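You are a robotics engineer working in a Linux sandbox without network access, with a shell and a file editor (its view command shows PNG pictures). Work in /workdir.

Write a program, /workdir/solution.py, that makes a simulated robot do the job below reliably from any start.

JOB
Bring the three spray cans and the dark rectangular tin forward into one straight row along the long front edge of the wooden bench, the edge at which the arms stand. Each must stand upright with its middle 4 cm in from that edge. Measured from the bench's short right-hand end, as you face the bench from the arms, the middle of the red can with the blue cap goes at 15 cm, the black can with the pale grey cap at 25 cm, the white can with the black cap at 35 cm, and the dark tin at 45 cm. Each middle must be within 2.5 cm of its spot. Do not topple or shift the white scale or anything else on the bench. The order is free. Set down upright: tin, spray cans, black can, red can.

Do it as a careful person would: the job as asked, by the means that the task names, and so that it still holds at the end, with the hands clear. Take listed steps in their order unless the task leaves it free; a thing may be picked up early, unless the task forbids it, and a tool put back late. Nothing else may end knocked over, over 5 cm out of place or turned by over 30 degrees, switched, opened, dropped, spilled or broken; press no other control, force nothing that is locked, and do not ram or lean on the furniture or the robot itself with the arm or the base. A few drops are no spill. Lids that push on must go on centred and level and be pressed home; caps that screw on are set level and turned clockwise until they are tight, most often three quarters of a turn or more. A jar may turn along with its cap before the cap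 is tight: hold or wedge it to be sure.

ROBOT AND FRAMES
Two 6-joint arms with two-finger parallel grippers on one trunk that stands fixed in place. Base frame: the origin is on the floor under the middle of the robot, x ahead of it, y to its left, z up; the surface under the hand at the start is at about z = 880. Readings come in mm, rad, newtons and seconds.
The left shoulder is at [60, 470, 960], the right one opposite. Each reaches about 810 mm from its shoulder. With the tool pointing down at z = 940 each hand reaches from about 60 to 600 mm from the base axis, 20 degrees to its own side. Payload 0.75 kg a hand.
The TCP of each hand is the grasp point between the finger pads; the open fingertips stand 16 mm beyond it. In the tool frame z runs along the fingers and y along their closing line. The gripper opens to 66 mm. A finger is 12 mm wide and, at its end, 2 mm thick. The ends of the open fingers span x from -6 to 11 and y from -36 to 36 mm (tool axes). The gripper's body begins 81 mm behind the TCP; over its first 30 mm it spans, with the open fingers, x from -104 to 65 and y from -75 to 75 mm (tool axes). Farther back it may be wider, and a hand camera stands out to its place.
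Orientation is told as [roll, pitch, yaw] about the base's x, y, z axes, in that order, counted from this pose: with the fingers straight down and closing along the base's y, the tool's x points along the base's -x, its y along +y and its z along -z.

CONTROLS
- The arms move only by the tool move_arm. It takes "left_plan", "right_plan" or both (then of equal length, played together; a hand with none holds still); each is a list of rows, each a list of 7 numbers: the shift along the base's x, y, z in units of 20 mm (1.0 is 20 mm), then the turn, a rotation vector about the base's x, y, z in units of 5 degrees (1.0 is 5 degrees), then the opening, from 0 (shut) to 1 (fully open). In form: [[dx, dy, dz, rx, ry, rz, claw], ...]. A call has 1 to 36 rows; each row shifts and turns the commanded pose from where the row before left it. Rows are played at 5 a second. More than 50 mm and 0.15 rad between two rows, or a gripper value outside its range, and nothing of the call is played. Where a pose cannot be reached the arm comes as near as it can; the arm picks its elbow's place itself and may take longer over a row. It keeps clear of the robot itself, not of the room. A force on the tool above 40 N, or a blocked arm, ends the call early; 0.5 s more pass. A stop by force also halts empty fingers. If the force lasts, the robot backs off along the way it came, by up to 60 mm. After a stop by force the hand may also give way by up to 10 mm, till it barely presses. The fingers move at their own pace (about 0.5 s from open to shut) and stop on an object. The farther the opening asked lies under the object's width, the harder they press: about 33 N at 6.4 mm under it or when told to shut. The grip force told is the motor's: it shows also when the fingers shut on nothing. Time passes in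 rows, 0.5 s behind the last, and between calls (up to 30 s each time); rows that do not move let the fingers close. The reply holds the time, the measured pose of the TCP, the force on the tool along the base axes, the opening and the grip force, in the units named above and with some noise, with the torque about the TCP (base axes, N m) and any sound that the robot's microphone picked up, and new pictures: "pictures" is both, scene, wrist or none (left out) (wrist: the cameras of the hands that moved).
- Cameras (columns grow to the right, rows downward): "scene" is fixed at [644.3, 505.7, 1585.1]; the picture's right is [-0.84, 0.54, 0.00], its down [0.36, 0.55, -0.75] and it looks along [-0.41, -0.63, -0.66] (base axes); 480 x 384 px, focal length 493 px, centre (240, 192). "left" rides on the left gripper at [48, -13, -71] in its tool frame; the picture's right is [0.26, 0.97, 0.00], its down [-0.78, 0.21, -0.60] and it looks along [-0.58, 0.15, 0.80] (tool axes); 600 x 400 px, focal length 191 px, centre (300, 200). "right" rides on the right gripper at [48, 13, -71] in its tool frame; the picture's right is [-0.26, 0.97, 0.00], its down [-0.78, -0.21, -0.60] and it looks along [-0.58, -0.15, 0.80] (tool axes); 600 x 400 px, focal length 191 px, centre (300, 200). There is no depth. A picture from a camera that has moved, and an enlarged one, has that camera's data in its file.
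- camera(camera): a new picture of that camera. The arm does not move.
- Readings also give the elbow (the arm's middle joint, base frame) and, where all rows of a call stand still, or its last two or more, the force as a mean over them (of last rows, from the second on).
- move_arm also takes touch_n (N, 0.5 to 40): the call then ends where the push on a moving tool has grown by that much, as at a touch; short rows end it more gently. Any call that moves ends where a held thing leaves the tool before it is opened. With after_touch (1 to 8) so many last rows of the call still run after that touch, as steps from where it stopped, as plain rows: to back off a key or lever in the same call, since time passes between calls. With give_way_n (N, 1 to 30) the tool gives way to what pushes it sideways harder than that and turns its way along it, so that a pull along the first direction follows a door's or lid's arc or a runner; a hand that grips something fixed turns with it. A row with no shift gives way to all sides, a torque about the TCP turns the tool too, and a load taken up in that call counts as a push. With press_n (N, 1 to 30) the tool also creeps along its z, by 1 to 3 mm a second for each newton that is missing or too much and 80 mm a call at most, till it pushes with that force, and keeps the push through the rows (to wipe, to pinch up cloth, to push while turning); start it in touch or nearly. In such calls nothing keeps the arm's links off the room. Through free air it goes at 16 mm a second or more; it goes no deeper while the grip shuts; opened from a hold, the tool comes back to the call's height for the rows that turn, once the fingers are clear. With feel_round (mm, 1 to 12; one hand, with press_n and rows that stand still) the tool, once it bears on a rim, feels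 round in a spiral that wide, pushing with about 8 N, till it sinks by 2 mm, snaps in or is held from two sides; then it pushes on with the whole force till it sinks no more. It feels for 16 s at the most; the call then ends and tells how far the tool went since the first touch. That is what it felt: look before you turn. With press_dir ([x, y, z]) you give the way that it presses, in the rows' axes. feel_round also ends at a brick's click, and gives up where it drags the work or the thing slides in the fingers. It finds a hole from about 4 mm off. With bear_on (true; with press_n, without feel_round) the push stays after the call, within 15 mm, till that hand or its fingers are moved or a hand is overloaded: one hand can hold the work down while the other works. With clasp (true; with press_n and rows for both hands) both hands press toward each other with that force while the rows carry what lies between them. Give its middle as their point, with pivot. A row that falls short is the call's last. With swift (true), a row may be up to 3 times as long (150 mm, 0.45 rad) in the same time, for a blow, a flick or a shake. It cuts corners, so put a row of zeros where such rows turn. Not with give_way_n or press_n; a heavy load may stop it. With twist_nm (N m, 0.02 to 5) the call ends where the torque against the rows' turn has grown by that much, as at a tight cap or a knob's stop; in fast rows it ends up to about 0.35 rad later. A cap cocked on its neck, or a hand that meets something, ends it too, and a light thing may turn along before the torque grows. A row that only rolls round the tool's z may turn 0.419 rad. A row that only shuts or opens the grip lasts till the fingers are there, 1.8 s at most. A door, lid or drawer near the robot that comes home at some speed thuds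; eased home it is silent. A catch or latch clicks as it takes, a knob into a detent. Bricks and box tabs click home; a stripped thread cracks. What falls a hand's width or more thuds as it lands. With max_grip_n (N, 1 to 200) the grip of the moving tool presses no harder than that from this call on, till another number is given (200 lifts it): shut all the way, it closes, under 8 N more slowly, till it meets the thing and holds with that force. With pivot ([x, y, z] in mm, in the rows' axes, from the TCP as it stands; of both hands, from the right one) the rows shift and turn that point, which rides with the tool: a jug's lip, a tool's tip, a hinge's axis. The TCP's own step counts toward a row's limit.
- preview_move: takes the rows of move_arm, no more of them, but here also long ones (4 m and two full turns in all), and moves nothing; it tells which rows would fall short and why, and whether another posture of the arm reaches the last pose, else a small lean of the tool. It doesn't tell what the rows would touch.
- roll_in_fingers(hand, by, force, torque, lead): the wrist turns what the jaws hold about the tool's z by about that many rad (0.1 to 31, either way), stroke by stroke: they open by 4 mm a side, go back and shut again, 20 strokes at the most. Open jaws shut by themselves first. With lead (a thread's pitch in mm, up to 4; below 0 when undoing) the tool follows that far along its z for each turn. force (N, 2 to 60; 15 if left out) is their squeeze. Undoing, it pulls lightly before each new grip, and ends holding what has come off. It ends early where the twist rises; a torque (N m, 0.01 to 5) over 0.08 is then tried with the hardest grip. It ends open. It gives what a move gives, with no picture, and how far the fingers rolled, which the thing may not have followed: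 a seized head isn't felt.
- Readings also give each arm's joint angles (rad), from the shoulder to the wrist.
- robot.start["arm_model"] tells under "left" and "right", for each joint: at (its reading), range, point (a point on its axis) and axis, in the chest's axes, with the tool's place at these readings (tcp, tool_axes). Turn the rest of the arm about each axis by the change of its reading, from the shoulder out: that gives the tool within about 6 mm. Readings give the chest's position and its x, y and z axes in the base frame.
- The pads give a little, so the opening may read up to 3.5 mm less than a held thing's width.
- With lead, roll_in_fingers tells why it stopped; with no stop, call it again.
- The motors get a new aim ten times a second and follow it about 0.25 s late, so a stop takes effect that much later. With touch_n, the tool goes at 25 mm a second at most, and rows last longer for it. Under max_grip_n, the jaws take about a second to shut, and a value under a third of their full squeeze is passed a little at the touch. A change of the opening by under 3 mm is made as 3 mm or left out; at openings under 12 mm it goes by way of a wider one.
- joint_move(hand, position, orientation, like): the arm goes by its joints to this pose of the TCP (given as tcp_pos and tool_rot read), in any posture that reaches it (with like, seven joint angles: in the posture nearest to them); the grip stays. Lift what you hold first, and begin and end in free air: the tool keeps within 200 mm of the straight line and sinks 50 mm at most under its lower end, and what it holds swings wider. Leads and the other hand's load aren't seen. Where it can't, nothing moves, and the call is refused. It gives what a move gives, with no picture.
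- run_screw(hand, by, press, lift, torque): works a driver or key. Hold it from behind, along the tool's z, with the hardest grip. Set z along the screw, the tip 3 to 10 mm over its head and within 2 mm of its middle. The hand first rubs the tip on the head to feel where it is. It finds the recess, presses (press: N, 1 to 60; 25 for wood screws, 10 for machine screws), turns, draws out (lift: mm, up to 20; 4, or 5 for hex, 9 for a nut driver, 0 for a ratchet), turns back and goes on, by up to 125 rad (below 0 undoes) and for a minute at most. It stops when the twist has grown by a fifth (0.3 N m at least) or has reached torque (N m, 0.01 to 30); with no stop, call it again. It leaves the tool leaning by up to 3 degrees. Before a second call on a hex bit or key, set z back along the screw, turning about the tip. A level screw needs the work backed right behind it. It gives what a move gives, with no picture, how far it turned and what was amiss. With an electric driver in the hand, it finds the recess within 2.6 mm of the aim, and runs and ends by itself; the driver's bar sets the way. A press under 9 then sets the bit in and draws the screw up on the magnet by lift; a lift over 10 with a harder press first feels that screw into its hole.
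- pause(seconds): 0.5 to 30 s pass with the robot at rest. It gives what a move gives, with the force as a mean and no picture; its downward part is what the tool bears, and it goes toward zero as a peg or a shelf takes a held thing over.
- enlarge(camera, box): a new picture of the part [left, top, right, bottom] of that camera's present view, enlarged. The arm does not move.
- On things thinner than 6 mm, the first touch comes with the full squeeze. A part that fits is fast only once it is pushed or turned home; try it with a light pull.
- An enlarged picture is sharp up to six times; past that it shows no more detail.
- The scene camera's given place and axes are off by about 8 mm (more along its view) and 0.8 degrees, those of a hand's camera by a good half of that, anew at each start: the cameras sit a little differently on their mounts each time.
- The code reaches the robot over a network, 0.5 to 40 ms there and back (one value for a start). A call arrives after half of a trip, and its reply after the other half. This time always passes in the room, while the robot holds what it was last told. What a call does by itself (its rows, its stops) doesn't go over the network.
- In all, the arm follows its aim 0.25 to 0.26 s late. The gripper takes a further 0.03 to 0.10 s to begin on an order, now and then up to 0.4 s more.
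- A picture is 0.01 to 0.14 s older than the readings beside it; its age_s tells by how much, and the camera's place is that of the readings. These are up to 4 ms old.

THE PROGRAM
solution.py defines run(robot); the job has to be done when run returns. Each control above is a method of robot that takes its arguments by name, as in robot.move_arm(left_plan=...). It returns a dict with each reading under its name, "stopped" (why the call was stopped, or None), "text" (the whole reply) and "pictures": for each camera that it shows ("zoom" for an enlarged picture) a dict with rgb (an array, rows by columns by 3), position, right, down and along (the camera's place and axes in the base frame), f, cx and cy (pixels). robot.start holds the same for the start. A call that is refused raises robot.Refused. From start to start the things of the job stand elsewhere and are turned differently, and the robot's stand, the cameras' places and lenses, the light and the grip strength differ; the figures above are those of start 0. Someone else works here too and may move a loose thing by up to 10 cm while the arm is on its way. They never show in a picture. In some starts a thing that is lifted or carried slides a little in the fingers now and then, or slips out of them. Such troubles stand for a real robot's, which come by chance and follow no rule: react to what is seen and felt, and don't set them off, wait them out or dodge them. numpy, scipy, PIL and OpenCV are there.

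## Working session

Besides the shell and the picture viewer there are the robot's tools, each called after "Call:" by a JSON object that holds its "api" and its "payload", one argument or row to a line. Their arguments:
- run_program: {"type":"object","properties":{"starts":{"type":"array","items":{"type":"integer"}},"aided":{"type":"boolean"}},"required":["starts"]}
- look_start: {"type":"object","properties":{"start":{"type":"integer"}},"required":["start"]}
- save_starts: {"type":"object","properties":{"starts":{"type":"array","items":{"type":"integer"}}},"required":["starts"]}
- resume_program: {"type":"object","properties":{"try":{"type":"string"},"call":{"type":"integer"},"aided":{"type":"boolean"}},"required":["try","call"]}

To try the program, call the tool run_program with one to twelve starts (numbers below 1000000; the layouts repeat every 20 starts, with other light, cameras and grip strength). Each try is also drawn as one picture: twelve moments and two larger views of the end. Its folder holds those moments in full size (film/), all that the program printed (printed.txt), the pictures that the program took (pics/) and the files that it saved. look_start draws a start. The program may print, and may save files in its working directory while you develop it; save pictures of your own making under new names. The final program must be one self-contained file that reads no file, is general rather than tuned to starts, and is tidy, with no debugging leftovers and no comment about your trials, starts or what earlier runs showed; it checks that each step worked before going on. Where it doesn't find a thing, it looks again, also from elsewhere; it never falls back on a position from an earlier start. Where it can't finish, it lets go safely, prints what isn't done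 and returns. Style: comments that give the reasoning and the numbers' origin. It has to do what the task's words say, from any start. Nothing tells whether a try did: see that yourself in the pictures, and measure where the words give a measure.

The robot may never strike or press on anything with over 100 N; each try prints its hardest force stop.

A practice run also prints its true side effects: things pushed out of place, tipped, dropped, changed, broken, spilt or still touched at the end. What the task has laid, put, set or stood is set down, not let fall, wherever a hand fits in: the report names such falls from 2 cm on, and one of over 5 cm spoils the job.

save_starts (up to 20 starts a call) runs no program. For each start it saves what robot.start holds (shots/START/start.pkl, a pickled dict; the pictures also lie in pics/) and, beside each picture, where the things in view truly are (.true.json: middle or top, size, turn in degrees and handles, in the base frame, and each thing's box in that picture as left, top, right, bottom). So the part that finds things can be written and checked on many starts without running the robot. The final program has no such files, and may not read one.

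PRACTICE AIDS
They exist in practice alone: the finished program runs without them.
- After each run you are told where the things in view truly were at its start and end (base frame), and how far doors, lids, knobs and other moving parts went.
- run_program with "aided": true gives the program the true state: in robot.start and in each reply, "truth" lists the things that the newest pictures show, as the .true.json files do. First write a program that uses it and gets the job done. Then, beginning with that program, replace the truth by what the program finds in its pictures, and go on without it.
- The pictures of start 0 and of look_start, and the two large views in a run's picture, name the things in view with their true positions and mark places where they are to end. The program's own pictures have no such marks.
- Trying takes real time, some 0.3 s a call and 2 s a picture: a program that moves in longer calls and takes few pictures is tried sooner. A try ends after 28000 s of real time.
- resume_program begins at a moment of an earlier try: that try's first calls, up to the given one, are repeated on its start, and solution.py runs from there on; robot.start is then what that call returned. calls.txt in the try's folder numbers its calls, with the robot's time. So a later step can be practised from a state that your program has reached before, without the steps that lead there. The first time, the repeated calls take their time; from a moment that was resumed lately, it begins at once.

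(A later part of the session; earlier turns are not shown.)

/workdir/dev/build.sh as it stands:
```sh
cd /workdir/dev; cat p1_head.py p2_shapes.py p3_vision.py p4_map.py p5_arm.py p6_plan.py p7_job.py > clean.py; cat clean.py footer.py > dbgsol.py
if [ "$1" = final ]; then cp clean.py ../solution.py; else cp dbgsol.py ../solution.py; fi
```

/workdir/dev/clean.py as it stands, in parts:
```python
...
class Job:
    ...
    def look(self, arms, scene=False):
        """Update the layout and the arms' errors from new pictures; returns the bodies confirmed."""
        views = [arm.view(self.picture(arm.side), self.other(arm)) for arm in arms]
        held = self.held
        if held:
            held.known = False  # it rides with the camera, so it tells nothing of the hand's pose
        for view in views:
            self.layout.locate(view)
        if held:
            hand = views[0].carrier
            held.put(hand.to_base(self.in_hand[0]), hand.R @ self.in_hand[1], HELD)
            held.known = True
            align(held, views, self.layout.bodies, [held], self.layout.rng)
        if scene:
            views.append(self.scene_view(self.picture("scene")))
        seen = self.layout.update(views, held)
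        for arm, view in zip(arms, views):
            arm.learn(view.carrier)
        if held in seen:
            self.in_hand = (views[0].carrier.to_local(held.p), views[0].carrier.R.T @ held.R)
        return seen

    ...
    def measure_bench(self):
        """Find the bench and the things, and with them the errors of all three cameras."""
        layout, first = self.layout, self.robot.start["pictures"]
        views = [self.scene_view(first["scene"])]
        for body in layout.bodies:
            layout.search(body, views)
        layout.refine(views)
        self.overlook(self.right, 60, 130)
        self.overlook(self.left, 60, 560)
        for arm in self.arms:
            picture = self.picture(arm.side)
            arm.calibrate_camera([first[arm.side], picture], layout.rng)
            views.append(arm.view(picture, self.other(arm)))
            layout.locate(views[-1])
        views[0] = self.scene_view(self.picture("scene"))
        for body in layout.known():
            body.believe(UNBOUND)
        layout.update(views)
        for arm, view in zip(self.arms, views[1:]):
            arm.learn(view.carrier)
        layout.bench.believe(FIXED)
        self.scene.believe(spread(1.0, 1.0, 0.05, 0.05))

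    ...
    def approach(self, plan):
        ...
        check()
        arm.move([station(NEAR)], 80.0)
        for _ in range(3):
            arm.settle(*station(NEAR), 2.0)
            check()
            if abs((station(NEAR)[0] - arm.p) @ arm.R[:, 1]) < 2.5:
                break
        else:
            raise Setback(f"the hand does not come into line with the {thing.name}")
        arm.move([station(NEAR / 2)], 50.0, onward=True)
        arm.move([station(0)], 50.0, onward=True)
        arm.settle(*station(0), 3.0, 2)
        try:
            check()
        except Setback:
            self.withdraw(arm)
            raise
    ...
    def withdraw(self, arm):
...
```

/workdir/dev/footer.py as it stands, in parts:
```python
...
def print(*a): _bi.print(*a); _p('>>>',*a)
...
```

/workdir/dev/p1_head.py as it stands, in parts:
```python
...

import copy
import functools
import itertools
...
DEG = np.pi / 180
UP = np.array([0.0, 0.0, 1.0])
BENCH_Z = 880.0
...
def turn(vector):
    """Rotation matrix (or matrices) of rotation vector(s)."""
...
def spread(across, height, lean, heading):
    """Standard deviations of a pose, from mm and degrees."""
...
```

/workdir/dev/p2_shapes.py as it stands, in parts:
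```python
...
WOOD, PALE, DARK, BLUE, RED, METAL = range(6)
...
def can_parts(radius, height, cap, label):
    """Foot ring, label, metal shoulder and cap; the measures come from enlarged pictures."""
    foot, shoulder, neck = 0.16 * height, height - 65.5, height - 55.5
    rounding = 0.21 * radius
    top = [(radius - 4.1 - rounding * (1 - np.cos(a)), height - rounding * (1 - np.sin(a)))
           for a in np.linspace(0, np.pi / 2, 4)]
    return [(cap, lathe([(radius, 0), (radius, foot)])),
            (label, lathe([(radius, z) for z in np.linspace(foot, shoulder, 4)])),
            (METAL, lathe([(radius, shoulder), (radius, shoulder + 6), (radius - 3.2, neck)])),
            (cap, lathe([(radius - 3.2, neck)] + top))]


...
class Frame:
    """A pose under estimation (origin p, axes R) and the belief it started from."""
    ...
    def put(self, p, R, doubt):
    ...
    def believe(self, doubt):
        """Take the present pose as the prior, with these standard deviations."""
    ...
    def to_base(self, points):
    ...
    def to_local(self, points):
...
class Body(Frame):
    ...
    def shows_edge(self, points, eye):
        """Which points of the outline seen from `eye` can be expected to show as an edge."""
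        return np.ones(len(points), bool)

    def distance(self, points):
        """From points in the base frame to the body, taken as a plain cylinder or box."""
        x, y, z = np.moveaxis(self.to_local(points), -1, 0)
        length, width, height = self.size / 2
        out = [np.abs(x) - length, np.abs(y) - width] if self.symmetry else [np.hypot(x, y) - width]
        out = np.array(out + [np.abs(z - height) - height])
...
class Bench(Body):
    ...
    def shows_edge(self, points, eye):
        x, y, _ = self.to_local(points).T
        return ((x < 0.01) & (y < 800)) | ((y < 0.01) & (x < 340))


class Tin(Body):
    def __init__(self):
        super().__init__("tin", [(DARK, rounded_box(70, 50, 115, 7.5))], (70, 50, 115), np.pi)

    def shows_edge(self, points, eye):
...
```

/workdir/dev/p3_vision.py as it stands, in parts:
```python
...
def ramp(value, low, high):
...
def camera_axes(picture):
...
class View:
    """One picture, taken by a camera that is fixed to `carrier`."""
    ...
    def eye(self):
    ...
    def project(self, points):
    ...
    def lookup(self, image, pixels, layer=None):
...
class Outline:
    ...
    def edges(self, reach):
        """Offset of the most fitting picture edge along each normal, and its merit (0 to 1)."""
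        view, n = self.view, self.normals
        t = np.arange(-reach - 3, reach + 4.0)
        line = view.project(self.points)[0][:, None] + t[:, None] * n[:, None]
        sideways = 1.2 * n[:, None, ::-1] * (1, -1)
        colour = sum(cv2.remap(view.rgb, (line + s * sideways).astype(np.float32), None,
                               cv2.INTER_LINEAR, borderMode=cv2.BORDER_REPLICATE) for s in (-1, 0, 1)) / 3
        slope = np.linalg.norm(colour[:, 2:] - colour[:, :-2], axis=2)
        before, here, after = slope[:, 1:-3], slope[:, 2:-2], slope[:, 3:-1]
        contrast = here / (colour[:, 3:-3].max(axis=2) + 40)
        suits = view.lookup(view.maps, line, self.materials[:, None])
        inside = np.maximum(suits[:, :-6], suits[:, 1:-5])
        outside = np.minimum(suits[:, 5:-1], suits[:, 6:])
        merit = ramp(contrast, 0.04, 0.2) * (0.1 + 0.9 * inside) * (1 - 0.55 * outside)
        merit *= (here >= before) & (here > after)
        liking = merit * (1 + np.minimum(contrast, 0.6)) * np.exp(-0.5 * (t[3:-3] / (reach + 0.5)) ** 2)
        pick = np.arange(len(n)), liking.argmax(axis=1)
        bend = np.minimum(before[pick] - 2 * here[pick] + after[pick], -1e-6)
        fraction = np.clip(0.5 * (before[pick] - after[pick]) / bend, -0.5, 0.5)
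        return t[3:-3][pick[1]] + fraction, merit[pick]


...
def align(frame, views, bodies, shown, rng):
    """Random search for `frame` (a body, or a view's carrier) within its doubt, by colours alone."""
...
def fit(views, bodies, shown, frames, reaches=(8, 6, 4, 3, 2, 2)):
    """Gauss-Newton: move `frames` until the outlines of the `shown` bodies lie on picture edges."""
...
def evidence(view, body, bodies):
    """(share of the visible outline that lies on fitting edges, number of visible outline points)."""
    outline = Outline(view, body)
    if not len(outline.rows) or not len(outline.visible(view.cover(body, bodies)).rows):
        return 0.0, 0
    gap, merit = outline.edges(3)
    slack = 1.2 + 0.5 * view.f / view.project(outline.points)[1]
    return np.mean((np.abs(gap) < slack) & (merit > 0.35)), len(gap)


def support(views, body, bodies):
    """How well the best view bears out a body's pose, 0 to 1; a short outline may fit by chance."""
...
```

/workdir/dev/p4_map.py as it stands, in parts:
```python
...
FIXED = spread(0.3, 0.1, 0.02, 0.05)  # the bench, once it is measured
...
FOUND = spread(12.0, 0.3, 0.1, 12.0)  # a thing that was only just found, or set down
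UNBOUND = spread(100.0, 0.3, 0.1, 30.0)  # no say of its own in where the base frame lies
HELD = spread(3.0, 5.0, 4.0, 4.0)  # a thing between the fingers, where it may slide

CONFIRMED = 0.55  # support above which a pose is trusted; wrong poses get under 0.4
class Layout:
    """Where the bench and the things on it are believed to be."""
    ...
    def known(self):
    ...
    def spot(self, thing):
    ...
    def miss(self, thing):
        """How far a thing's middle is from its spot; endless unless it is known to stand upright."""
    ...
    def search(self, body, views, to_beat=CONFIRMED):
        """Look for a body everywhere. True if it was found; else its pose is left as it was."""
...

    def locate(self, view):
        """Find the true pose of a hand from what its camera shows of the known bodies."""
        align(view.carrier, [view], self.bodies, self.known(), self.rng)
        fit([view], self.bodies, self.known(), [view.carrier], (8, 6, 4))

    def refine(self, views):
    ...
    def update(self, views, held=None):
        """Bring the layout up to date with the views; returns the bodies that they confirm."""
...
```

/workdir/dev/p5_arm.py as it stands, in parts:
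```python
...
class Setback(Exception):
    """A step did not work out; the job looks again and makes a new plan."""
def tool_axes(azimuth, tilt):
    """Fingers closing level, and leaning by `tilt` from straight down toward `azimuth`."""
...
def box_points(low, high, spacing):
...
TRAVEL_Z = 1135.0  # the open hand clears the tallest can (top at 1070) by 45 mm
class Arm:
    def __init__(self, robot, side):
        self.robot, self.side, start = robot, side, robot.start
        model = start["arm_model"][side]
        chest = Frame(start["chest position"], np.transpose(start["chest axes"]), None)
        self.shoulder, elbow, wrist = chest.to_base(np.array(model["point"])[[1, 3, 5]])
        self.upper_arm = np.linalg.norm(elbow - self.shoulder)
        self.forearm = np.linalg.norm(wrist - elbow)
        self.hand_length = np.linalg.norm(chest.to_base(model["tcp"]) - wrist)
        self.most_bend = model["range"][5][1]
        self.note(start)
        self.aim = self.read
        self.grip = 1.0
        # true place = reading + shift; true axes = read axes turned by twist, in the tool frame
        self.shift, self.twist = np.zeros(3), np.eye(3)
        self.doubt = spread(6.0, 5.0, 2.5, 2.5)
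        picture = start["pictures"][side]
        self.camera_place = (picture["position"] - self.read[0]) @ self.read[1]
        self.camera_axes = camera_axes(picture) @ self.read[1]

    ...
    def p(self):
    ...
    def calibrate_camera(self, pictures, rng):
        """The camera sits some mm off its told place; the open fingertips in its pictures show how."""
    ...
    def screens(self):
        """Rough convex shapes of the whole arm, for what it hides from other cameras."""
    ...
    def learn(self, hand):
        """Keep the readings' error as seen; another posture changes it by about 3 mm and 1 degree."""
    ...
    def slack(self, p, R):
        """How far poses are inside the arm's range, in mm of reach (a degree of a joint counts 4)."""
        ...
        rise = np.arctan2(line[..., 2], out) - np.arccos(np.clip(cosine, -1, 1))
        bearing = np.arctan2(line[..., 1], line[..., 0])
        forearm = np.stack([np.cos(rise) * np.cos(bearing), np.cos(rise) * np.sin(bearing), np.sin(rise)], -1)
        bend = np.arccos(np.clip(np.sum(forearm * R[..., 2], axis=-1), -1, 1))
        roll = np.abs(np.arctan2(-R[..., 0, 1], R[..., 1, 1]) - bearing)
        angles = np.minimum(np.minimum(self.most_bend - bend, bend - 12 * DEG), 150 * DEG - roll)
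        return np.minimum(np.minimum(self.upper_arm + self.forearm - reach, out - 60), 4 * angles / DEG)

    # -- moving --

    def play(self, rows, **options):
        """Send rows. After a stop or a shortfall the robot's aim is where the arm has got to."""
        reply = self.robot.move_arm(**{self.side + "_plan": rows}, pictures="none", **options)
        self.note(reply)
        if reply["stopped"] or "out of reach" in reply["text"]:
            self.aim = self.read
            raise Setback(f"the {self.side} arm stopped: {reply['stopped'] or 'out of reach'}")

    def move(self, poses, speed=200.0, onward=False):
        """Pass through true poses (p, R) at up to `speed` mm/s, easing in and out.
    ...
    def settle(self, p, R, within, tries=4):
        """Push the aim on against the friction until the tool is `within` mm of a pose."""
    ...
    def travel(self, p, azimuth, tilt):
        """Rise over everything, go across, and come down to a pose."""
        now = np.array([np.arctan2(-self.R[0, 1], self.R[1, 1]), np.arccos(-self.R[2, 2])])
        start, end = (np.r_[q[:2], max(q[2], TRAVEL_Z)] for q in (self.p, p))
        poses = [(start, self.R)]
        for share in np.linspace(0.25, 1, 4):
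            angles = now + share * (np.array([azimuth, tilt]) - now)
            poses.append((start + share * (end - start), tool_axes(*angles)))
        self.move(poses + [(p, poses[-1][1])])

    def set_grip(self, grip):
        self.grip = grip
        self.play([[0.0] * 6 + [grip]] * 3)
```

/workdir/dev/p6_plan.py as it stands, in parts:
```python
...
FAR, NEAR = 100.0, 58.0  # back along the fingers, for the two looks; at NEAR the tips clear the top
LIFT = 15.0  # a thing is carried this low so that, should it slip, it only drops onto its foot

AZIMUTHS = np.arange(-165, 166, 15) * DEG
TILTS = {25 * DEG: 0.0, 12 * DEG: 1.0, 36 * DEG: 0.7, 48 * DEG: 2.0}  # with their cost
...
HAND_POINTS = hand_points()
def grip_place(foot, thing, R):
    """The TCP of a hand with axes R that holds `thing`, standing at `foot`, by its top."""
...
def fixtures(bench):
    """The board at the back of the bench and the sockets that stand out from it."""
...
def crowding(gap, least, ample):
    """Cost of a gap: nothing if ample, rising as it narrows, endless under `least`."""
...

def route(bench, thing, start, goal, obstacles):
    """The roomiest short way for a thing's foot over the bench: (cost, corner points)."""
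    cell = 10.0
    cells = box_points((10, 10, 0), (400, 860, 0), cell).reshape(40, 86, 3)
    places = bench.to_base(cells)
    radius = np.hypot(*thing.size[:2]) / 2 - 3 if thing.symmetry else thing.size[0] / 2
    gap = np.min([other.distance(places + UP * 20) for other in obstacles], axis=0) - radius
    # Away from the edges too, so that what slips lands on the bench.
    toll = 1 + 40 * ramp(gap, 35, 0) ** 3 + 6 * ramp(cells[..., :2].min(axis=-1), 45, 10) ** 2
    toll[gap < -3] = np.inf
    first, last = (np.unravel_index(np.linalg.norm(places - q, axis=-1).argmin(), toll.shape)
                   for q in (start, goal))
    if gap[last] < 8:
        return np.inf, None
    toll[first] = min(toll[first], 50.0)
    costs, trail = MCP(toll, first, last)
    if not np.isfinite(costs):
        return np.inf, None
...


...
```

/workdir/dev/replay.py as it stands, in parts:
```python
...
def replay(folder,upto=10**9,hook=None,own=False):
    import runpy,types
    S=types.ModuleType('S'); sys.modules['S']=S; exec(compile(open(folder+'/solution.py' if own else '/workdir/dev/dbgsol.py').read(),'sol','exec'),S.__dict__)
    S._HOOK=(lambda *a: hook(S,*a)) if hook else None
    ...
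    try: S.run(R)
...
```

View /workdir/pics/replay.png

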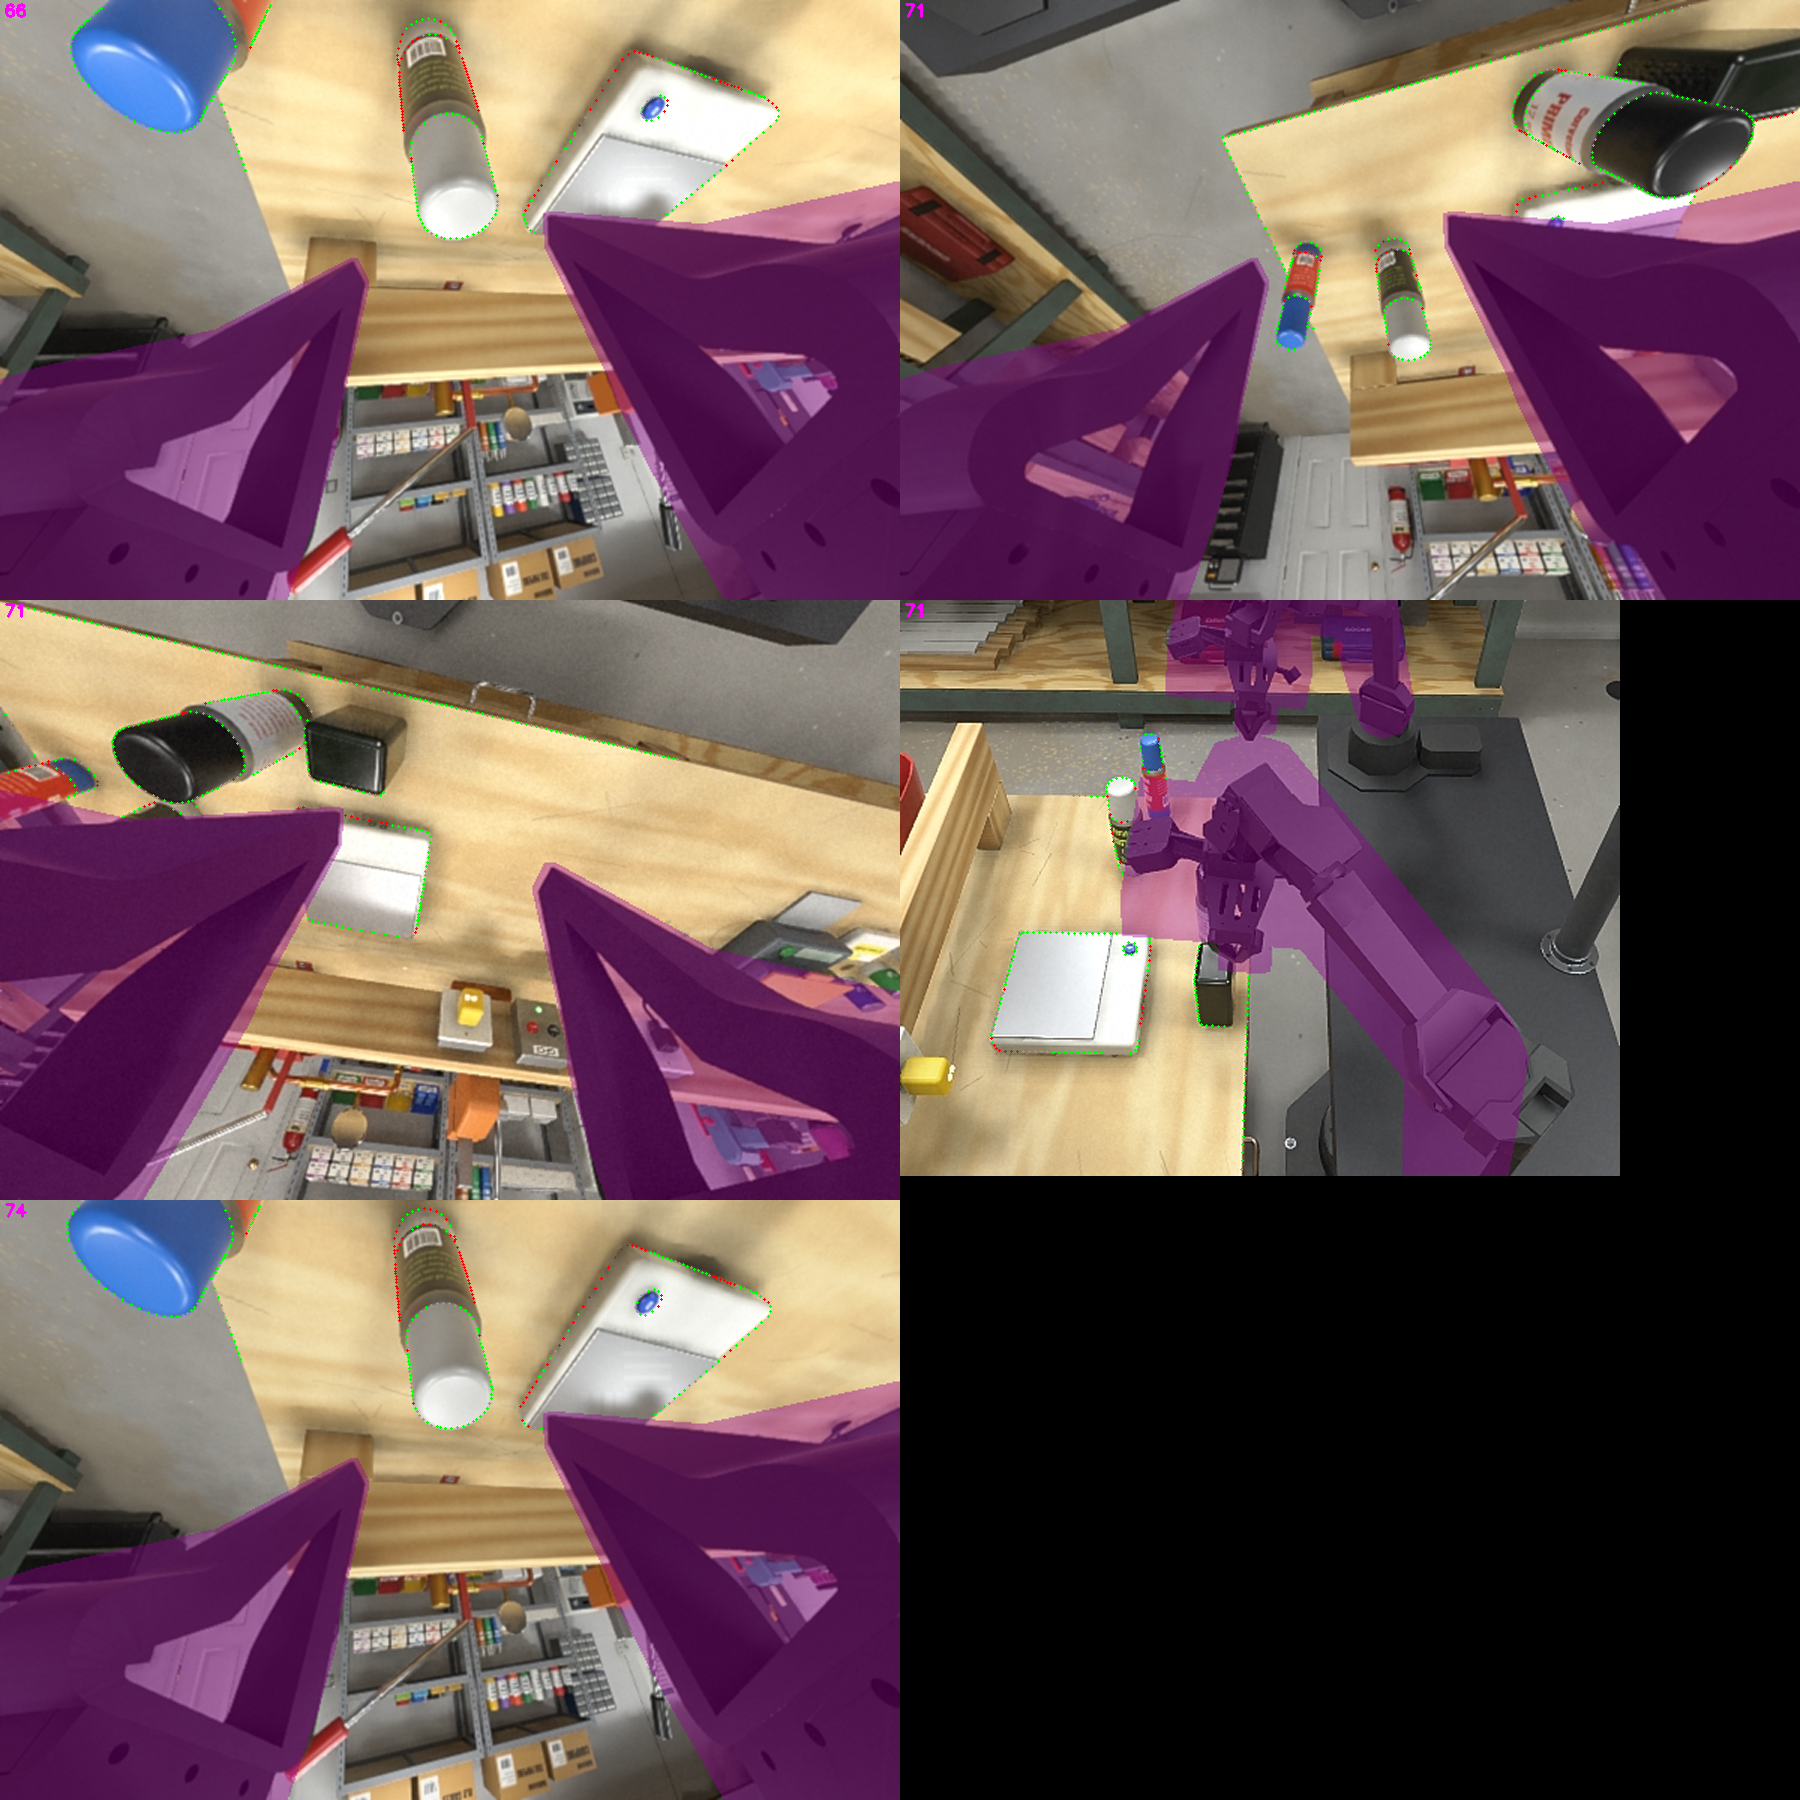

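```bash
cd /workdir/dev; mkdir -p bak1; cp p*.py bak1/; python - <<'EOF'
def sub(f,a,b):
    s=open(f).read(); assert s.count(a)==1,(f,a,s.count(a)); open(f,'w').write(s.replace(a,b))
# vision
sub('p3_vision.py','''        contrast = here / (colour[:, 3:-3].max(axis=2) + 40)
        suits = view.lookup(view.maps, line, self.materials[:, None])
        inside = np.maximum(suits[:, :-6], suits[:, 1:-5])
''','''        level = colour.max(axis=2) + 40
        contrast = here / level[:, 3:-3]
        suits = view.lookup(view.maps, line, self.materials[:, None])
        # A dark side that is seen steeply mirrors the wood and turns brown, but stays the darker.
        darker = ramp(level[:, :-6] / level[:, 6:], 0.85, 0.7) * (self.materials == DARK)[:, None]
        inside = np.maximum(np.maximum(suits[:, :-6], suits[:, 1:-5]), darker)
''')
sub('p3_vision.py','''    slack = 1.2 + 0.5 * view.f / view.project(outline.points)[1]
    return np.mean((np.abs(gap) < slack) & (merit > 0.35)), len(gap)
''','''    slack = 1.2 + 0.5 * view.f / view.project(outline.points)[1]
    return body.share(outline.points, (np.abs(gap) < slack) & (merit > 0.35)), len(gap)
''')
sub('p2_shapes.py','''        return np.ones(len(points), bool)

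''','''        return np.ones(len(points), bool)

    def share(self, points, found):
        """How much of the outline was found."""
        return found.mean()

''')
sub('p2_shapes.py','''        return ((x < 0.01) & (y < 800)) | ((y < 0.01) & (x < 340))
''','''        return ((x < 0.01) & (y < 800)) | ((y < 0.01) & (x < 340))

    def share(self, points, found):
        """The spots are measured from both edges, so the worse one counts."""
        front = self.to_local(points)[:, 0] < 0.01
        return min(found[edge].sum() / (edge.sum() + 2.0) for edge in (front, ~front))
''')
# arm
sub('p5_arm.py','''    # -- moving --
''','''    def eased(self, p, R):
        """The pose, with the tool leant away from the shoulder by as little as brings it within reach."""
        axis = np.cross(p - self.shoulder, UP)
        leant = turn(np.outer(np.arange(0, 49, 3) * DEG, axis / np.linalg.norm(axis))) @ R
        return p, leant[np.minimum(self.slack(p, leant), 15).argmax()]

    # -- moving --
''')
sub('p5_arm.py','''        """Rise over everything, go across, and come down to a pose."""
        now = np.array([np.arctan2(-self.R[0, 1], self.R[1, 1]), np.arccos(-self.R[2, 2])])
        start, end = (np.r_[q[:2], max(q[2], TRAVEL_Z)] for q in (self.p, p))
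        poses = [(start, self.R)]
        for share in np.linspace(0.25, 1, 4):
            angles = now + share * (np.array([azimuth, tilt]) - now)
            poses.append((start + share * (end - start), tool_axes(*angles)))
        self.move(poses + [(p, poses[-1][1])])
''','''        """Rise over everything and go across to a pose, or to the travelling height above it."""
        now = np.array([np.arctan2(-self.R[0, 1], self.R[1, 1]), np.arccos(-self.R[2, 2])])
        start, end = (np.r_[q[:2], max(q[2], TRAVEL_Z)] for q in (self.p, p))
        poses = [self.eased(start, self.R)]
        for share in np.linspace(0, 1, 7)[1:]:
            angles = now + share * (np.array([azimuth, tilt]) - now)
            poses.append(self.eased(start + share * (end - start), tool_axes(*angles)))
        self.move(poses)
''')
sub('p5_arm.py','''    def set_grip(self, grip):''','''    def touch_down(self):
        """Creep down until what is held bears on the bench; 1.6 s are enough for 25 mm."""
        self.play([[0.0] * 6 + [self.grip]] * 8, press_n=4, press_dir=[0, 0, -1])
        self.aim = self.read

    def set_grip(self, grip):''')
EOF
python - <<'EOF'
s=open('/workdir/dev/p6_plan.py').read()
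a=s.index('def route(')
new='''def cheapest_trail(toll, first, last):
    """Dijkstra over a grid of tolls: (cost, cells from first to last)."""
    index = np.arange(toll.size).reshape(toll.shape)
    rows, columns = toll.shape
    sources, targets, weights = [], [], []
    for di, dj in ((0, 1), (1, 0), (1, 1), (1, -1), (1, 2), (2, 1), (1, -2), (2, -1)):
        a = np.s_[:rows - di, max(0, -dj):columns - max(0, dj)]
        b = np.s_[di:, max(0, dj):columns - max(0, -dj)]
        weight = np.hypot(di, dj) * (toll[a] + toll[b]) / 2
        free = np.isfinite(weight)
        sources.extend(index[a][free])
        targets.extend(index[b][free])
        weights.extend(weight[free])
    graph = csr_matrix((weights, (sources, targets)), shape=(toll.size, toll.size))
    costs, before = dijkstra(graph, False, index[first], return_predecessors=True)
    trail = [index[last]]
    while before[trail[-1]] >= 0:
        trail.append(before[trail[-1]])
    return costs[index[last]], [np.unravel_index(k, toll.shape) for k in trail[::-1]]


def route(bench, thing, goal, obstacles):
    """The roomiest short way for a thing's foot over the bench: (cost, corner points or None)."""
    cells = box_points((10, 10, 0), (400, 860, 0), 10.0).reshape(40, 86, 3)
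    places = bench.to_base(cells)
    radius = np.hypot(*thing.size[:2]) / 2 - 3 if thing.symmetry else thing.size[0] / 2
    gap = np.min([other.distance(places + UP * 20) for other in obstacles], axis=0) - radius
    # Away from the edges too, so that the thing can be set down anywhere on the way.
    toll = 1 + 40 * ramp(gap, 35, 0) ** 3 + 6 * ramp(cells[..., :2].min(axis=-1), 45, 10) ** 2
    first, last = (np.unravel_index(np.linalg.norm(places - q, axis=-1).argmin(), toll.shape)
                   for q in (thing.p, goal))
    toll[gap < min(gap[first], 4.0)] = np.inf  # no closer to anything than it stands now
    cost, trail = cheapest_trail(toll, first, last)
    if gap[last] < 8 or not np.isfinite(cost):
        return np.inf, None
    way = np.array([thing.p] + [places[cell] for cell in trail[2:-2]] + [goal])
    corners = cv2.approxPolyDP(way[:, None, :2].astype(np.float32), 4.0, False)[:, 0]
    if len(corners) < 2:
        corners = way[[0, -1], :2]
    return cost / 30, np.c_[corners, np.full(len(corners), BENCH_Z)]


def distances_along(way):
    return np.r_[0, np.cumsum(np.linalg.norm(np.diff(way, axis=0), axis=1) + 1e-6)]


def resample(way, count):
    ends = distances_along(way)
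    return np.array([np.interp(np.linspace(0, ends[-1], count), ends, axis) for axis in way.T]).T


@dataclass
class Plan:
    cost: float
    thing: Body = None
    arm: Arm = None
    tilt: float = 0.0
    pick: float = 0.0  # the hand's azimuth at the start and at the end of the way
    place: float = 0.0
    way: np.ndarray = None


def plan_transfer(bench, arms, thing, goal, others):
    """The cheapest plan that brings one thing to `goal` past the `others`."""
    obstacles = others + fixtures(bench)
    way_cost, way = route(bench, thing, goal, obstacles)
    best = Plan(np.inf)
    if way is None:
        return best
    stations = resample(way, 9)
    azimuths, pick_cost, place_cost = AZIMUTHS, np.zeros(len(AZIMUTHS)), np.zeros(len(AZIMUTHS))
    if thing.symmetry:
        # The fingers only span the tin's narrow way; it looks tidiest lengthwise to the edge.
        azimuths = AZIMUTHS + (thing.yaw + 7.5 * DEG) % (15 * DEG) - 7.5 * DEG
        pick_cost = np.where(np.abs(np.sin(azimuths - thing.yaw)) < DEG, 0.0, np.inf)
        place_cost = 4 * np.abs(np.cos(azimuths - bench.yaw))
    picks, places = np.indices((len(azimuths),) * 2)
    turning = np.round(np.linspace(picks, places, len(stations), axis=-1)).astype(int)
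    for tilt, tilt_cost in TILTS.items():
        # At every station the hand must fit, and be free to draw back along its fingers.
        R = tool_axes(azimuths, tilt)
        tcp = np.array([[grip_place(foot, thing, R) - back * R[..., 2] for foot in stations]
                        for back in (0, FAR / 3, FAR)])
        points = tcp[..., None, :] + HAND_POINTS @ R.transpose(0, 2, 1)
        gap = np.full(points.shape[:-1], np.inf)
        for other in obstacles:
            near = np.abs(other.to_local(points) - UP * other.size[2] / 2) < other.size / 2 + AMPLE_GAP
            near = near.all(axis=-1)
            gap[near] = np.minimum(gap[near], other.distance(points[near]))
        for arm in arms:
            station_cost = (crowding(gap.min(axis=(0, 3)), LEAST_GAP, AMPLE_GAP)
                            + crowding(arm.slack(tcp, R).min(axis=0), 12, 50) / 2)
            bearing = np.arctan2(*(thing.p - arm.shoulder)[1::-1])
            cost = (station_cost[np.arange(len(stations)), turning].max(axis=-1) + way_cost + tilt_cost
                    + (pick_cost + 0.5 * (azimuths - bearing) ** 2)[picks] + place_cost[places]
                    + 0.8 * np.abs(azimuths[places] - azimuths[picks]))
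            i, j = np.unravel_index(cost.argmin(), cost.shape)
            if cost[i, j] < best.cost:
                best = Plan(cost[i, j], thing, arm, tilt, azimuths[i], azimuths[j], way)
    return best


def plan_next(layout, arms, waiting):
    """The first transfer of the best order in which to place the `waiting` things."""
    @functools.cache
    def transfer(thing, placed):
        others = [copy.copy(other) for other in layout.loose if other.known and other is not thing]
        for other in others:
            if other.name in placed:
                other.put(layout.spot(other), layout.bench.R @ turn(UP * np.pi / 2), None)
        return plan_transfer(layout.bench, arms, thing, layout.spot(thing), others)

    def total(order):
        costs = [transfer(thing, frozenset(t.name for t in order[:k])).cost for k, thing in enumerate(order)]
        return costs[0] + np.minimum(costs[1:], 1000).sum()

    return transfer(min(itertools.permutations(waiting), key=total)[0], frozenset())
'''
s=s[:a]+new
s=s.replace("AZIMUTHS = np","LEAST_GAP, AMPLE_GAP = 5.0, 32.0  # between the hand and other things; it errs by about 4 mm\n\nAZIMUTHS = np")
open('/workdir/dev/p6_plan.py','w').write(s)
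EOF
cat > p7_job.py <<'EOF'

# ---------------------------------------------------------------------------
# The job.
# ---------------------------------------------------------------------------

ALLOWED_MISS = 25.0
GOOD_ENOUGH = 14.0  # mm from a spot; leaves twice what the cameras err by
MOST_ROUNDS = 24
CARRY_STEP = 45.0  # mm between two looks at a carried thing
LEAST_GRIP_DEPTH = 13.0  # with less of a thing above the TCP it is set down and gripped anew

# Places (inward, along) over the bench from which the right and the left hand look.
LOOKOUTS = [((40, 130), (40, 540)), ((130, 50), (130, 460)), ((110, 270), (150, 700))]
LOOKOUT_HEIGHT = 310.0


class Job:
    def __init__(self, robot):
        self.robot, self.layout = robot, Layout()
        self.right, self.left = self.arms = [Arm(robot, "right"), Arm(robot, "left")]
        picture = robot.start["pictures"]["scene"]
        self.scene = Frame(picture["position"], camera_axes(picture).T, spread(6.0, 6.0, 0.5, 0.5))
        self.held, self.in_hand = None, None  # a thing, and its foot and axes in the tool frame
        self.measured = False

    # -- looking --

    def other(self, arm):
        return self.left if arm is self.right else self.right

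    def picture(self, camera):
        return self.robot.camera(camera=camera)["pictures"][camera]

    def scene_view(self, picture):
        return View(picture, self.scene, np.zeros(3), np.eye(3), self.left.screens() + self.right.screens())

    def look(self, arms, scene=False):
        """Update the layout and the arms' errors from new pictures; returns the bodies confirmed."""
        layout, held = self.layout, self.held
        views = [arm.view(self.picture(arm.side), self.other(arm)) for arm in arms]
        if held:
            hand = views[0].carrier
            held.put(hand.to_base(self.in_hand[0]), hand.R @ self.in_hand[1], HELD)
        for view in views:
            layout.locate(view, held)
        if held:
            held.put(hand.to_base(self.in_hand[0]), hand.R @ self.in_hand[1], HELD)
            layout.follow(held, views)
        if scene:
            views.append(self.scene_view(self.picture("scene")))
        seen = layout.update(views, held)
        for arm, view in zip(arms, views):
            arm.learn(view.carrier)
        if held in seen:
            self.in_hand = (hand.to_local(held.p), hand.R.T @ held.R)
        return seen

    def rest(self, arm):
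        """Draw an arm back before its own shoulder, out of the other's and the scene camera's way."""
        place = arm.shoulder + (190, 0, 230)
        if np.linalg.norm(arm.p - place) > 40:
            arm.travel(place, 0.0, 20 * DEG)

    def overlook(self, lookouts):
        """Take both hands high over the bench; the one that is farther out makes way first."""
        pairs = sorted(zip(self.arms, lookouts), key=lambda pair: -abs(pair[0].p[1] - pair[0].shoulder[1]))
        for arm, (inward, along) in pairs:
            with contextlib.suppress(Setback):  # a view from nearly there serves as well
                arm.travel(self.layout.bench.to_base((inward, along, LOOKOUT_HEIGHT)), 0.0, 5 * DEG)

    def measure_bench(self):
        """Find the bench and the things, and with them the errors of all three cameras."""
        layout, bench, first = self.layout, self.layout.bench, self.robot.start["pictures"]
        bench.p[:2] = self.right.shoulder[:2] + (240, 120)  # until it is seen, this only aims the cameras
        views = [self.scene_view(first["scene"])]
        for body in layout.bodies:
            layout.search(body, views)
        layout.refine(views)
        for lookouts in LOOKOUTS + LOOKOUTS:
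            self.overlook(lookouts)
            views = []
            for arm in self.arms:
                picture = self.picture(arm.side)
                arm.calibrate_camera([first[arm.side], picture], layout.rng)
                views.append(arm.view(picture, self.other(arm)))
                layout.locate(views[-1])
            views.append(self.scene_view(self.picture("scene")))
            for body in layout.known():
                body.believe(UNBOUND)
            layout.update(views)
            # The scene camera sees the bench's end from afar, so the right hand has to confirm it.
            if bench.known and support(views[:1], bench, layout.bodies) >= CONFIRMED:
                for arm, view in zip(self.arms, views):
                    arm.learn(view.carrier)
                bench.believe(FIXED)
                self.scene.believe(spread(1.0, 1.0, 0.05, 0.05))
                return True
            layout.search(bench, views[:1]) or layout.search(bench, views[1:])
        bench.known = False
        return False

    def survey(self):
        """Look the bench over, from further places for as long as a thing is not confirmed."""
        layout, seen = self.layout, set()
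        for lookouts in LOOKOUTS:
            self.overlook(lookouts)
            seen = {body for body in seen if body.known} | set(self.look(self.arms, scene=True))
            if seen >= set(layout.loose):
                return
        for arm in self.arms:
            self.rest(arm)
        seen |= set(self.look([], scene=True))
        for thing in layout.things:
            thing.known &= thing in seen

    def watch(self, bodies):
        """A check that none of these bodies has left the place where it stands now."""
        places = {body: body.p for body in bodies if body.known}

        def check():
            for body, place in places.items():
                if not body.known or np.linalg.norm(body.p - place) > 10:
                    raise Setback(f"the {body.name} is not where it was")
        return check

    # -- handling --

    def approach(self, plan):
        """Bring the open fingers round the thing's top, looking on the way; returns their azimuth."""
        arm, thing, azimuth = plan.arm, plan.thing, plan.pick
        nothing_moved = self.watch(self.layout.loose)

        def station(back):
            R = tool_axes(azimuth, plan.tilt)
            return grip_place(thing.p, thing, R) - back * R[:, 2], R

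        def sideways_error(scene=False):
            nonlocal azimuth
            seen = self.look([arm], scene)
            nothing_moved()
            if thing not in seen:
                thing.known = False
                raise Setback(f"the {thing.name} is not seen well")
            if thing.symmetry:
                azimuth += (thing.yaw - azimuth + np.pi / 2) % np.pi - np.pi / 2
            return abs((station(0)[0] - arm.p) @ arm.R[:, 1])

        self.rest(self.other(arm))
        arm.travel(station(FAR)[0], azimuth, plan.tilt)
        sideways_error(scene=True)
        arm.move([station(FAR), station(NEAR)], 80.0)
        # The widest can leaves 5 mm to each finger; half of that may be used up before going in.
        for _ in range(4):
            arm.settle(*station(NEAR), 2.0)
            if sideways_error() < 2.5:
                break
        else:
            raise Setback(f"the hand does not come into line with the {thing.name}")
        try:
            for back in (NEAR / 2, 0):
                arm.move([station(back)], 50.0, onward=True)
                sideways_error()
            if np.linalg.norm(station(0)[0] - arm.p) > 4:
                arm.settle(*station(0), 4.0, 2)
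                sideways_error()
            if np.linalg.norm(station(0)[0] - arm.p) > 10:
                raise Setback(f"the fingers did not get round the {thing.name}")
        except Setback:
            arm.withdraw(FAR)
            raise
        return azimuth

    def gripping(self, arm):
        """The opening reads up to 3.5 mm less than the width of what is held."""
        return -7 < arm.opening - self.held.size[1] < 4

    def upright_pose(self, foot, R):
        """The hand's pose, with axes near R, at which the held thing stands upright at `foot`."""
        offset, axes = self.in_hand
        R = Rotation.align_vectors([UP], [R @ axes[:, 2]])[0].as_matrix() @ R
        return foot - R @ offset, R

    def carry(self, plan, azimuth):
        """Lift the gripped thing and take it along the way, checking the grip at every step."""
        arm, thing = plan.arm, plan.thing
        nothing_moved = self.watch(body for body in self.layout.loose if body is not thing)

        def check(scene=False):
            if not self.gripping(arm):
                raise Setback(f"the {thing.name} is not in the fingers")
            seen = self.look([arm], scene)
            nothing_moved()
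            offset, axes = self.in_hand
            if thing not in seen or thing.size[2] + offset @ axes[:, 2] < LEAST_GRIP_DEPTH or thing.lean > 10 * DEG:
                raise Setback(f"the {thing.name} has slid in the fingers")

        if self.gripping(arm):
            arm.settle(arm.p + UP * LIFT, arm.R, 4.0)
        check(scene=True)
        # A turn of the hand counts as a way of 100 mm a radian.
        steps = int(max(distances_along(plan.way)[-1], 100 * abs(plan.place - azimuth)) // CARRY_STEP) + 1
        feet = resample(plan.way, 2 * steps + 1) + UP * LIFT
        axes = tool_axes(np.linspace(azimuth, plan.place, len(feet)), plan.tilt)
        for k in range(1, len(feet), 2):
            arm.move([self.upright_pose(feet[j], axes[j]) for j in (k, k + 1)], 60.0, onward=True)
            check(scene=k % 4 == 3)
        arm.settle(*self.upright_pose(feet[-1], axes[-1]), 4.0)

    def set_down(self, arm):
        """Stand the held thing on the bench where it is now; let go once it is seen to stand."""
        thing = self.held
        for _ in range(4):
            if not self.gripping(arm):
                break
            with contextlib.suppress(Setback):  # a stop here means that the foot has met the bench
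                foot = np.r_[arm.to_base(self.in_hand[0])[:2], BENCH_Z + 3]
                arm.move([self.upright_pose(foot, arm.R)], 30.0, onward=True)
                arm.touch_down()
            # The slimmest can falls over from a lean of 13 degrees.
            if thing not in self.look([arm]) or (thing.lean < 5 * DEG and thing.p[2] < BENCH_Z + 6):
                break
        thing.put(np.r_[arm.to_base(self.in_hand[0])[:2], BENCH_Z], turn(UP * thing.yaw), FOUND)
        self.held = None
        arm.set_grip(1.0)
        arm.withdraw(FAR)
        thing.known = thing in self.look([arm], scene=True)

    def transfer(self, plan):
        arm, thing = plan.arm, plan.thing
        azimuth = self.approach(plan)
        self.held, self.in_hand = thing, ((thing.p - arm.p) @ arm.R, arm.R.T @ thing.R)
        try:
            arm.set_grip(0.0)
            self.carry(plan, azimuth)
        finally:
            self.set_down(arm)

    def waiting(self):
        return [thing for thing in self.layout.things if self.layout.miss(thing) > GOOD_ENOUGH]

    def next_round(self):
        """Move one thing, or check the finished row. False if nothing is left that can be done."""
        if not self.waiting() or not all(body.known for body in self.layout.loose):
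            self.survey()
        waiting = [thing for thing in self.waiting() if thing.known]
        if waiting:
            plan = plan_next(self.layout, self.arms, waiting)
            if plan.thing is None:
                print("No hand has room to move what is left.")
                return False
            self.transfer(plan)
            return True
        before = self.waiting()
        for arm in self.arms:
            self.rest(arm)
        self.look([], scene=True)
        return self.waiting() != before

    def work(self):
        if not self.measure_bench():
            print("The bench's front edge and right-hand end were not found.")
            return
        for _ in range(MOST_ROUNDS):
            try:
                if not self.next_round():
                    return
            except (Setback, self.robot.Refused) as setback:
                print(f"Planning anew: {setback}.")
        for arm in self.arms:
            with contextlib.suppress(Setback):
                self.rest(arm)

    def report(self):
        layout = self.layout
        for thing in layout.things:
            if not (thing.known and layout.bench.known):
                print(f"Not done: the {thing.name} was not found standing on the bench.")
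            else:
                state = "Done" if layout.miss(thing) <= ALLOWED_MISS else "Not done"
                print(f"{state}: the {thing.name} stands {layout.miss(thing):.0f} mm from its spot.")


def run(robot):
    job = Job(robot)
    job.work()
    job.report()
EOF
python - <<'EOF'
def sub(f,a,b):
    f='/workdir/dev/'+f; s=open(f).read(); assert s.count(a)==1,(f,a,s.count(a)); open(f,'w').write(s.replace(a,b))
sub('p1_head.py','import copy\n','import contextlib\nimport copy\n')
sub('p5_arm.py','''    def touch_down(self):''','''    def withdraw(self, distance):
        """Draw the fingers straight back."""
        self.move([(self.p - distance * self.R[:, 2], self.R)], 70.0)

    def touch_down(self):''')
sub('p4_map.py','''    def locate(self, view):
        """Find the true pose of a hand from what its camera shows of the known bodies."""
        align(view.carrier, [view], self.bodies, self.known(), self.rng)
        fit([view], self.bodies, self.known(), [view.carrier], (8, 6, 4))
''','''    def locate(self, view, held=None):
        """Find the true pose of a hand from what its camera shows of the bodies at rest."""
        marks = [body for body in self.known() if body is not held]
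        align(view.carrier, [view], self.bodies, marks, self.rng)
        fit([view], self.bodies, marks, [view.carrier], (8, 6, 4))

    def follow(self, held, views):
        """Find a held thing: where it was in the fingers or, failing that, slid and swung."""
        start, tries = (held.p, held.R), []
        for doubt in (HELD, SLID, SLID):
            held.put(*start, doubt)
            align(held, views, self.bodies, [held], self.rng)
            fit(views, self.bodies, [held], [held])
            tries.append((support(views, held, self.bodies), held.p, held.R))
            if tries[-1][0] > CONFIRMED + 0.1:
                break
        held.put(*max(tries, key=lambda found: found[0])[1:], HELD)
''')
sub('p4_map.py','''HELD = spread(3.0, 5.0, 4.0, 4.0)  # a thing between the fingers, where it may slide
''','''HELD = spread(5.0, 4.0, 2.0, 3.0)  # a thing between the fingers
SLID = spread(15.0, 10.0, 5.0, 5.0)  # and one that has slid there
''')
EOF
cat t_plan.py; sh build.sh
```

```text
from common import *
import clean as S, time, sys, types
NM={'red can':'leak finder can','black can':'cutting oil can','white can':'primer spray can','tin':'chalk line tin','scale':'parts scale'}
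def truth_layout(al):
    L=S.Layout(); co=np.array(al['parts scale']['centre'][:2])-[250,430]
    L.bench.put([*co,880],np.eye(3),S.FIXED); L.bench.known=True
    for b in L.loose:
        t=al[NM[b.name]]; b.put([*t['centre'][:2],880],S.turn(S.UP*np.radians(t['yaw']+(90 if b.name=='scale' else 0))),S.FIXED); b.known=True
    return L
if __name__=='__main__':
  for i in range(20):
    s,T,al=load(i); L=truth_layout(al); rb=types.SimpleNamespace(start=s); arms=[S.Arm(rb,'right'),S.Arm(rb,'left')]
    W=list(L.things); t0=time.time(); o=''
    while W:
        p=S.plan_next(L,arms,W)
        if not np.isfinite(p.cost): o+=' FAIL'; break
        o+=f" | {p.thing.name[:3]} {p.arm.side[0]} c{p.cost:.1f} t{p.tilt/S.DEG:.0f} {p.pick/S.DEG:.0f}>{p.place/S.DEG:.0f} n{len(p.way)}"
        p.thing.put(L.spot(p.thing),S.turn(S.UP*p.place),None); W.remove(p.thing)
    print(i,f'{time.time()-t0:.0f}s',o)
```

```bash
cd /workdir/dev; python t_plan.py
```

```text
0 10s  | tin l c1.5 t25 -94>-94 n3 | whi r c0.6 t25 45>45 n4 | bla r c1.7 t25 15>30 n3 | red r c0.7 t25 45>45 n3
1 10s  | red r c0.4 t25 30>30 n2 | tin l c1.8 t25 -100>-85 n5 | whi r c0.7 t25 60>60 n5 | bla r c4.0 t12 30>45 n2
2 10s  | tin l c1.2 t25 -92>-92 n4 | whi r c0.6 t25 30>30 n3 | bla r c1.8 t12 45>45 n3 | red r c0.6 t25 45>45 n3
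3 9s  | red r c0.5 t25 45>45 n3 | tin l c2.3 t25 -7>-82 n3 | whi r c1.3 t36 45>45 n4 | bla r c7.1 t25 30>30 n3
4 10s  | tin l c2.2 t25 -99>-99 n4 | whi r c1.1 t25 15>45 n2 | bla r c3.6 t36 -30>45 n3 | red r c0.6 t25 45>45 n3
5 9s  | tin l c1.6 t25 -84>-84 n6 | whi r c0.5 t25 45>45 n4 | bla r c1.1 t25 45>45 n3 | red r c0.6 t25 45>45 n2
6 9s  | tin l c2.1 t25 0>-90 n4 | whi r c1.6 t36 15>15 n4 | red r c0.6 t25 45>45 n3 | bla r c7.0 t25 30>30 n3
7 9s  | tin l c1.5 t25 -79>-94 n6 | whi l c2.7 t48 -45>-45 n5 | bla r c0.8 t25 30>45 n2 | red r c0.6 t25 45>45 n3
8 10s  | tin l c1.4 t25 -86>-86 n5 | whi r c0.5 t25 45>45 n3 | red r c0.6 t25 30>30 n2 | bla r c5.8 t12 30>30 n3
9 9s  | tin l c1.6 t25 -86>-86 n5 | whi r c1.3 t36 45>45 n4 | bla r c1.7 t25 15>30 n3 | red r c0.8 t25 45>45 n3
10 9s  | tin l c1.8 t25 -100>-85 n6 | whi r c0.6 t25 30>30 n4 | bla r c0.9 t25 30>45 n2 | red r c0.9 t25 45>45 n4
11 9s  | tin l c1.2 t25 -90>-90 n5 | whi r c1.3 t36 30>30 n3 | red r c0.6 t25 30>30 n3 | bla r c6.3 t25 30>135 n2
12 10s  | red r c0.5 t25 30>30 n2 | tin l c2.1 t25 -11>-86 n3 | whi r c0.9 t25 15>15 n5 | bla r c1.8 t12 45>45 n3
13 9s  | red r c0.6 t25 15>15 n3 | tin l c1.5 t25 -94>-94 n4 | whi r c1.5 t25 15>30 n2 | bla r c1.9 t12 45>45 n3
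14 9s  | tin l c1.3 t25 -95>-95 n5 | whi r c0.5 t25 45>45 n4 | bla r c1.2 t25 15>45 n2 | red r c0.7 t25 45>45 n4
15 11s  | tin l c3.3 t25 14>-91 n7 | whi r c0.8 t25 30>45 n3 | bla r c4.1 t36 -30>45 n2 | red r c0.6 t25 45>45 n2
16 10s  | red r c0.5 t25 30>30 n3 | tin l c2.6 t25 7>-83 n5 | whi r c0.6 t25 60>60 n4 | bla r c2.6 t12 45>45 n2
17 9s  | tin l c1.2 t25 -77>-92 n6 | whi r c0.8 t25 15>15 n4 | bla r c0.8 t25 45>45 n3 | red r c0.7 t25 45>45 n2
18 9s  | red r c0.6 t25 30>30 n2 | tin l c2.9 t25 -1>-91 n7 | whi r c0.6 t25 45>45 n3 | bla r c2.4 t12 30>45 n3
19 9s  | tin l c1.6 t25 -93>-93 n4 | whi r c0.6 t25 30>30 n4 | bla r c1.3 t25 30>45 n3 | red r c0.6 t25 45>45 n3
```

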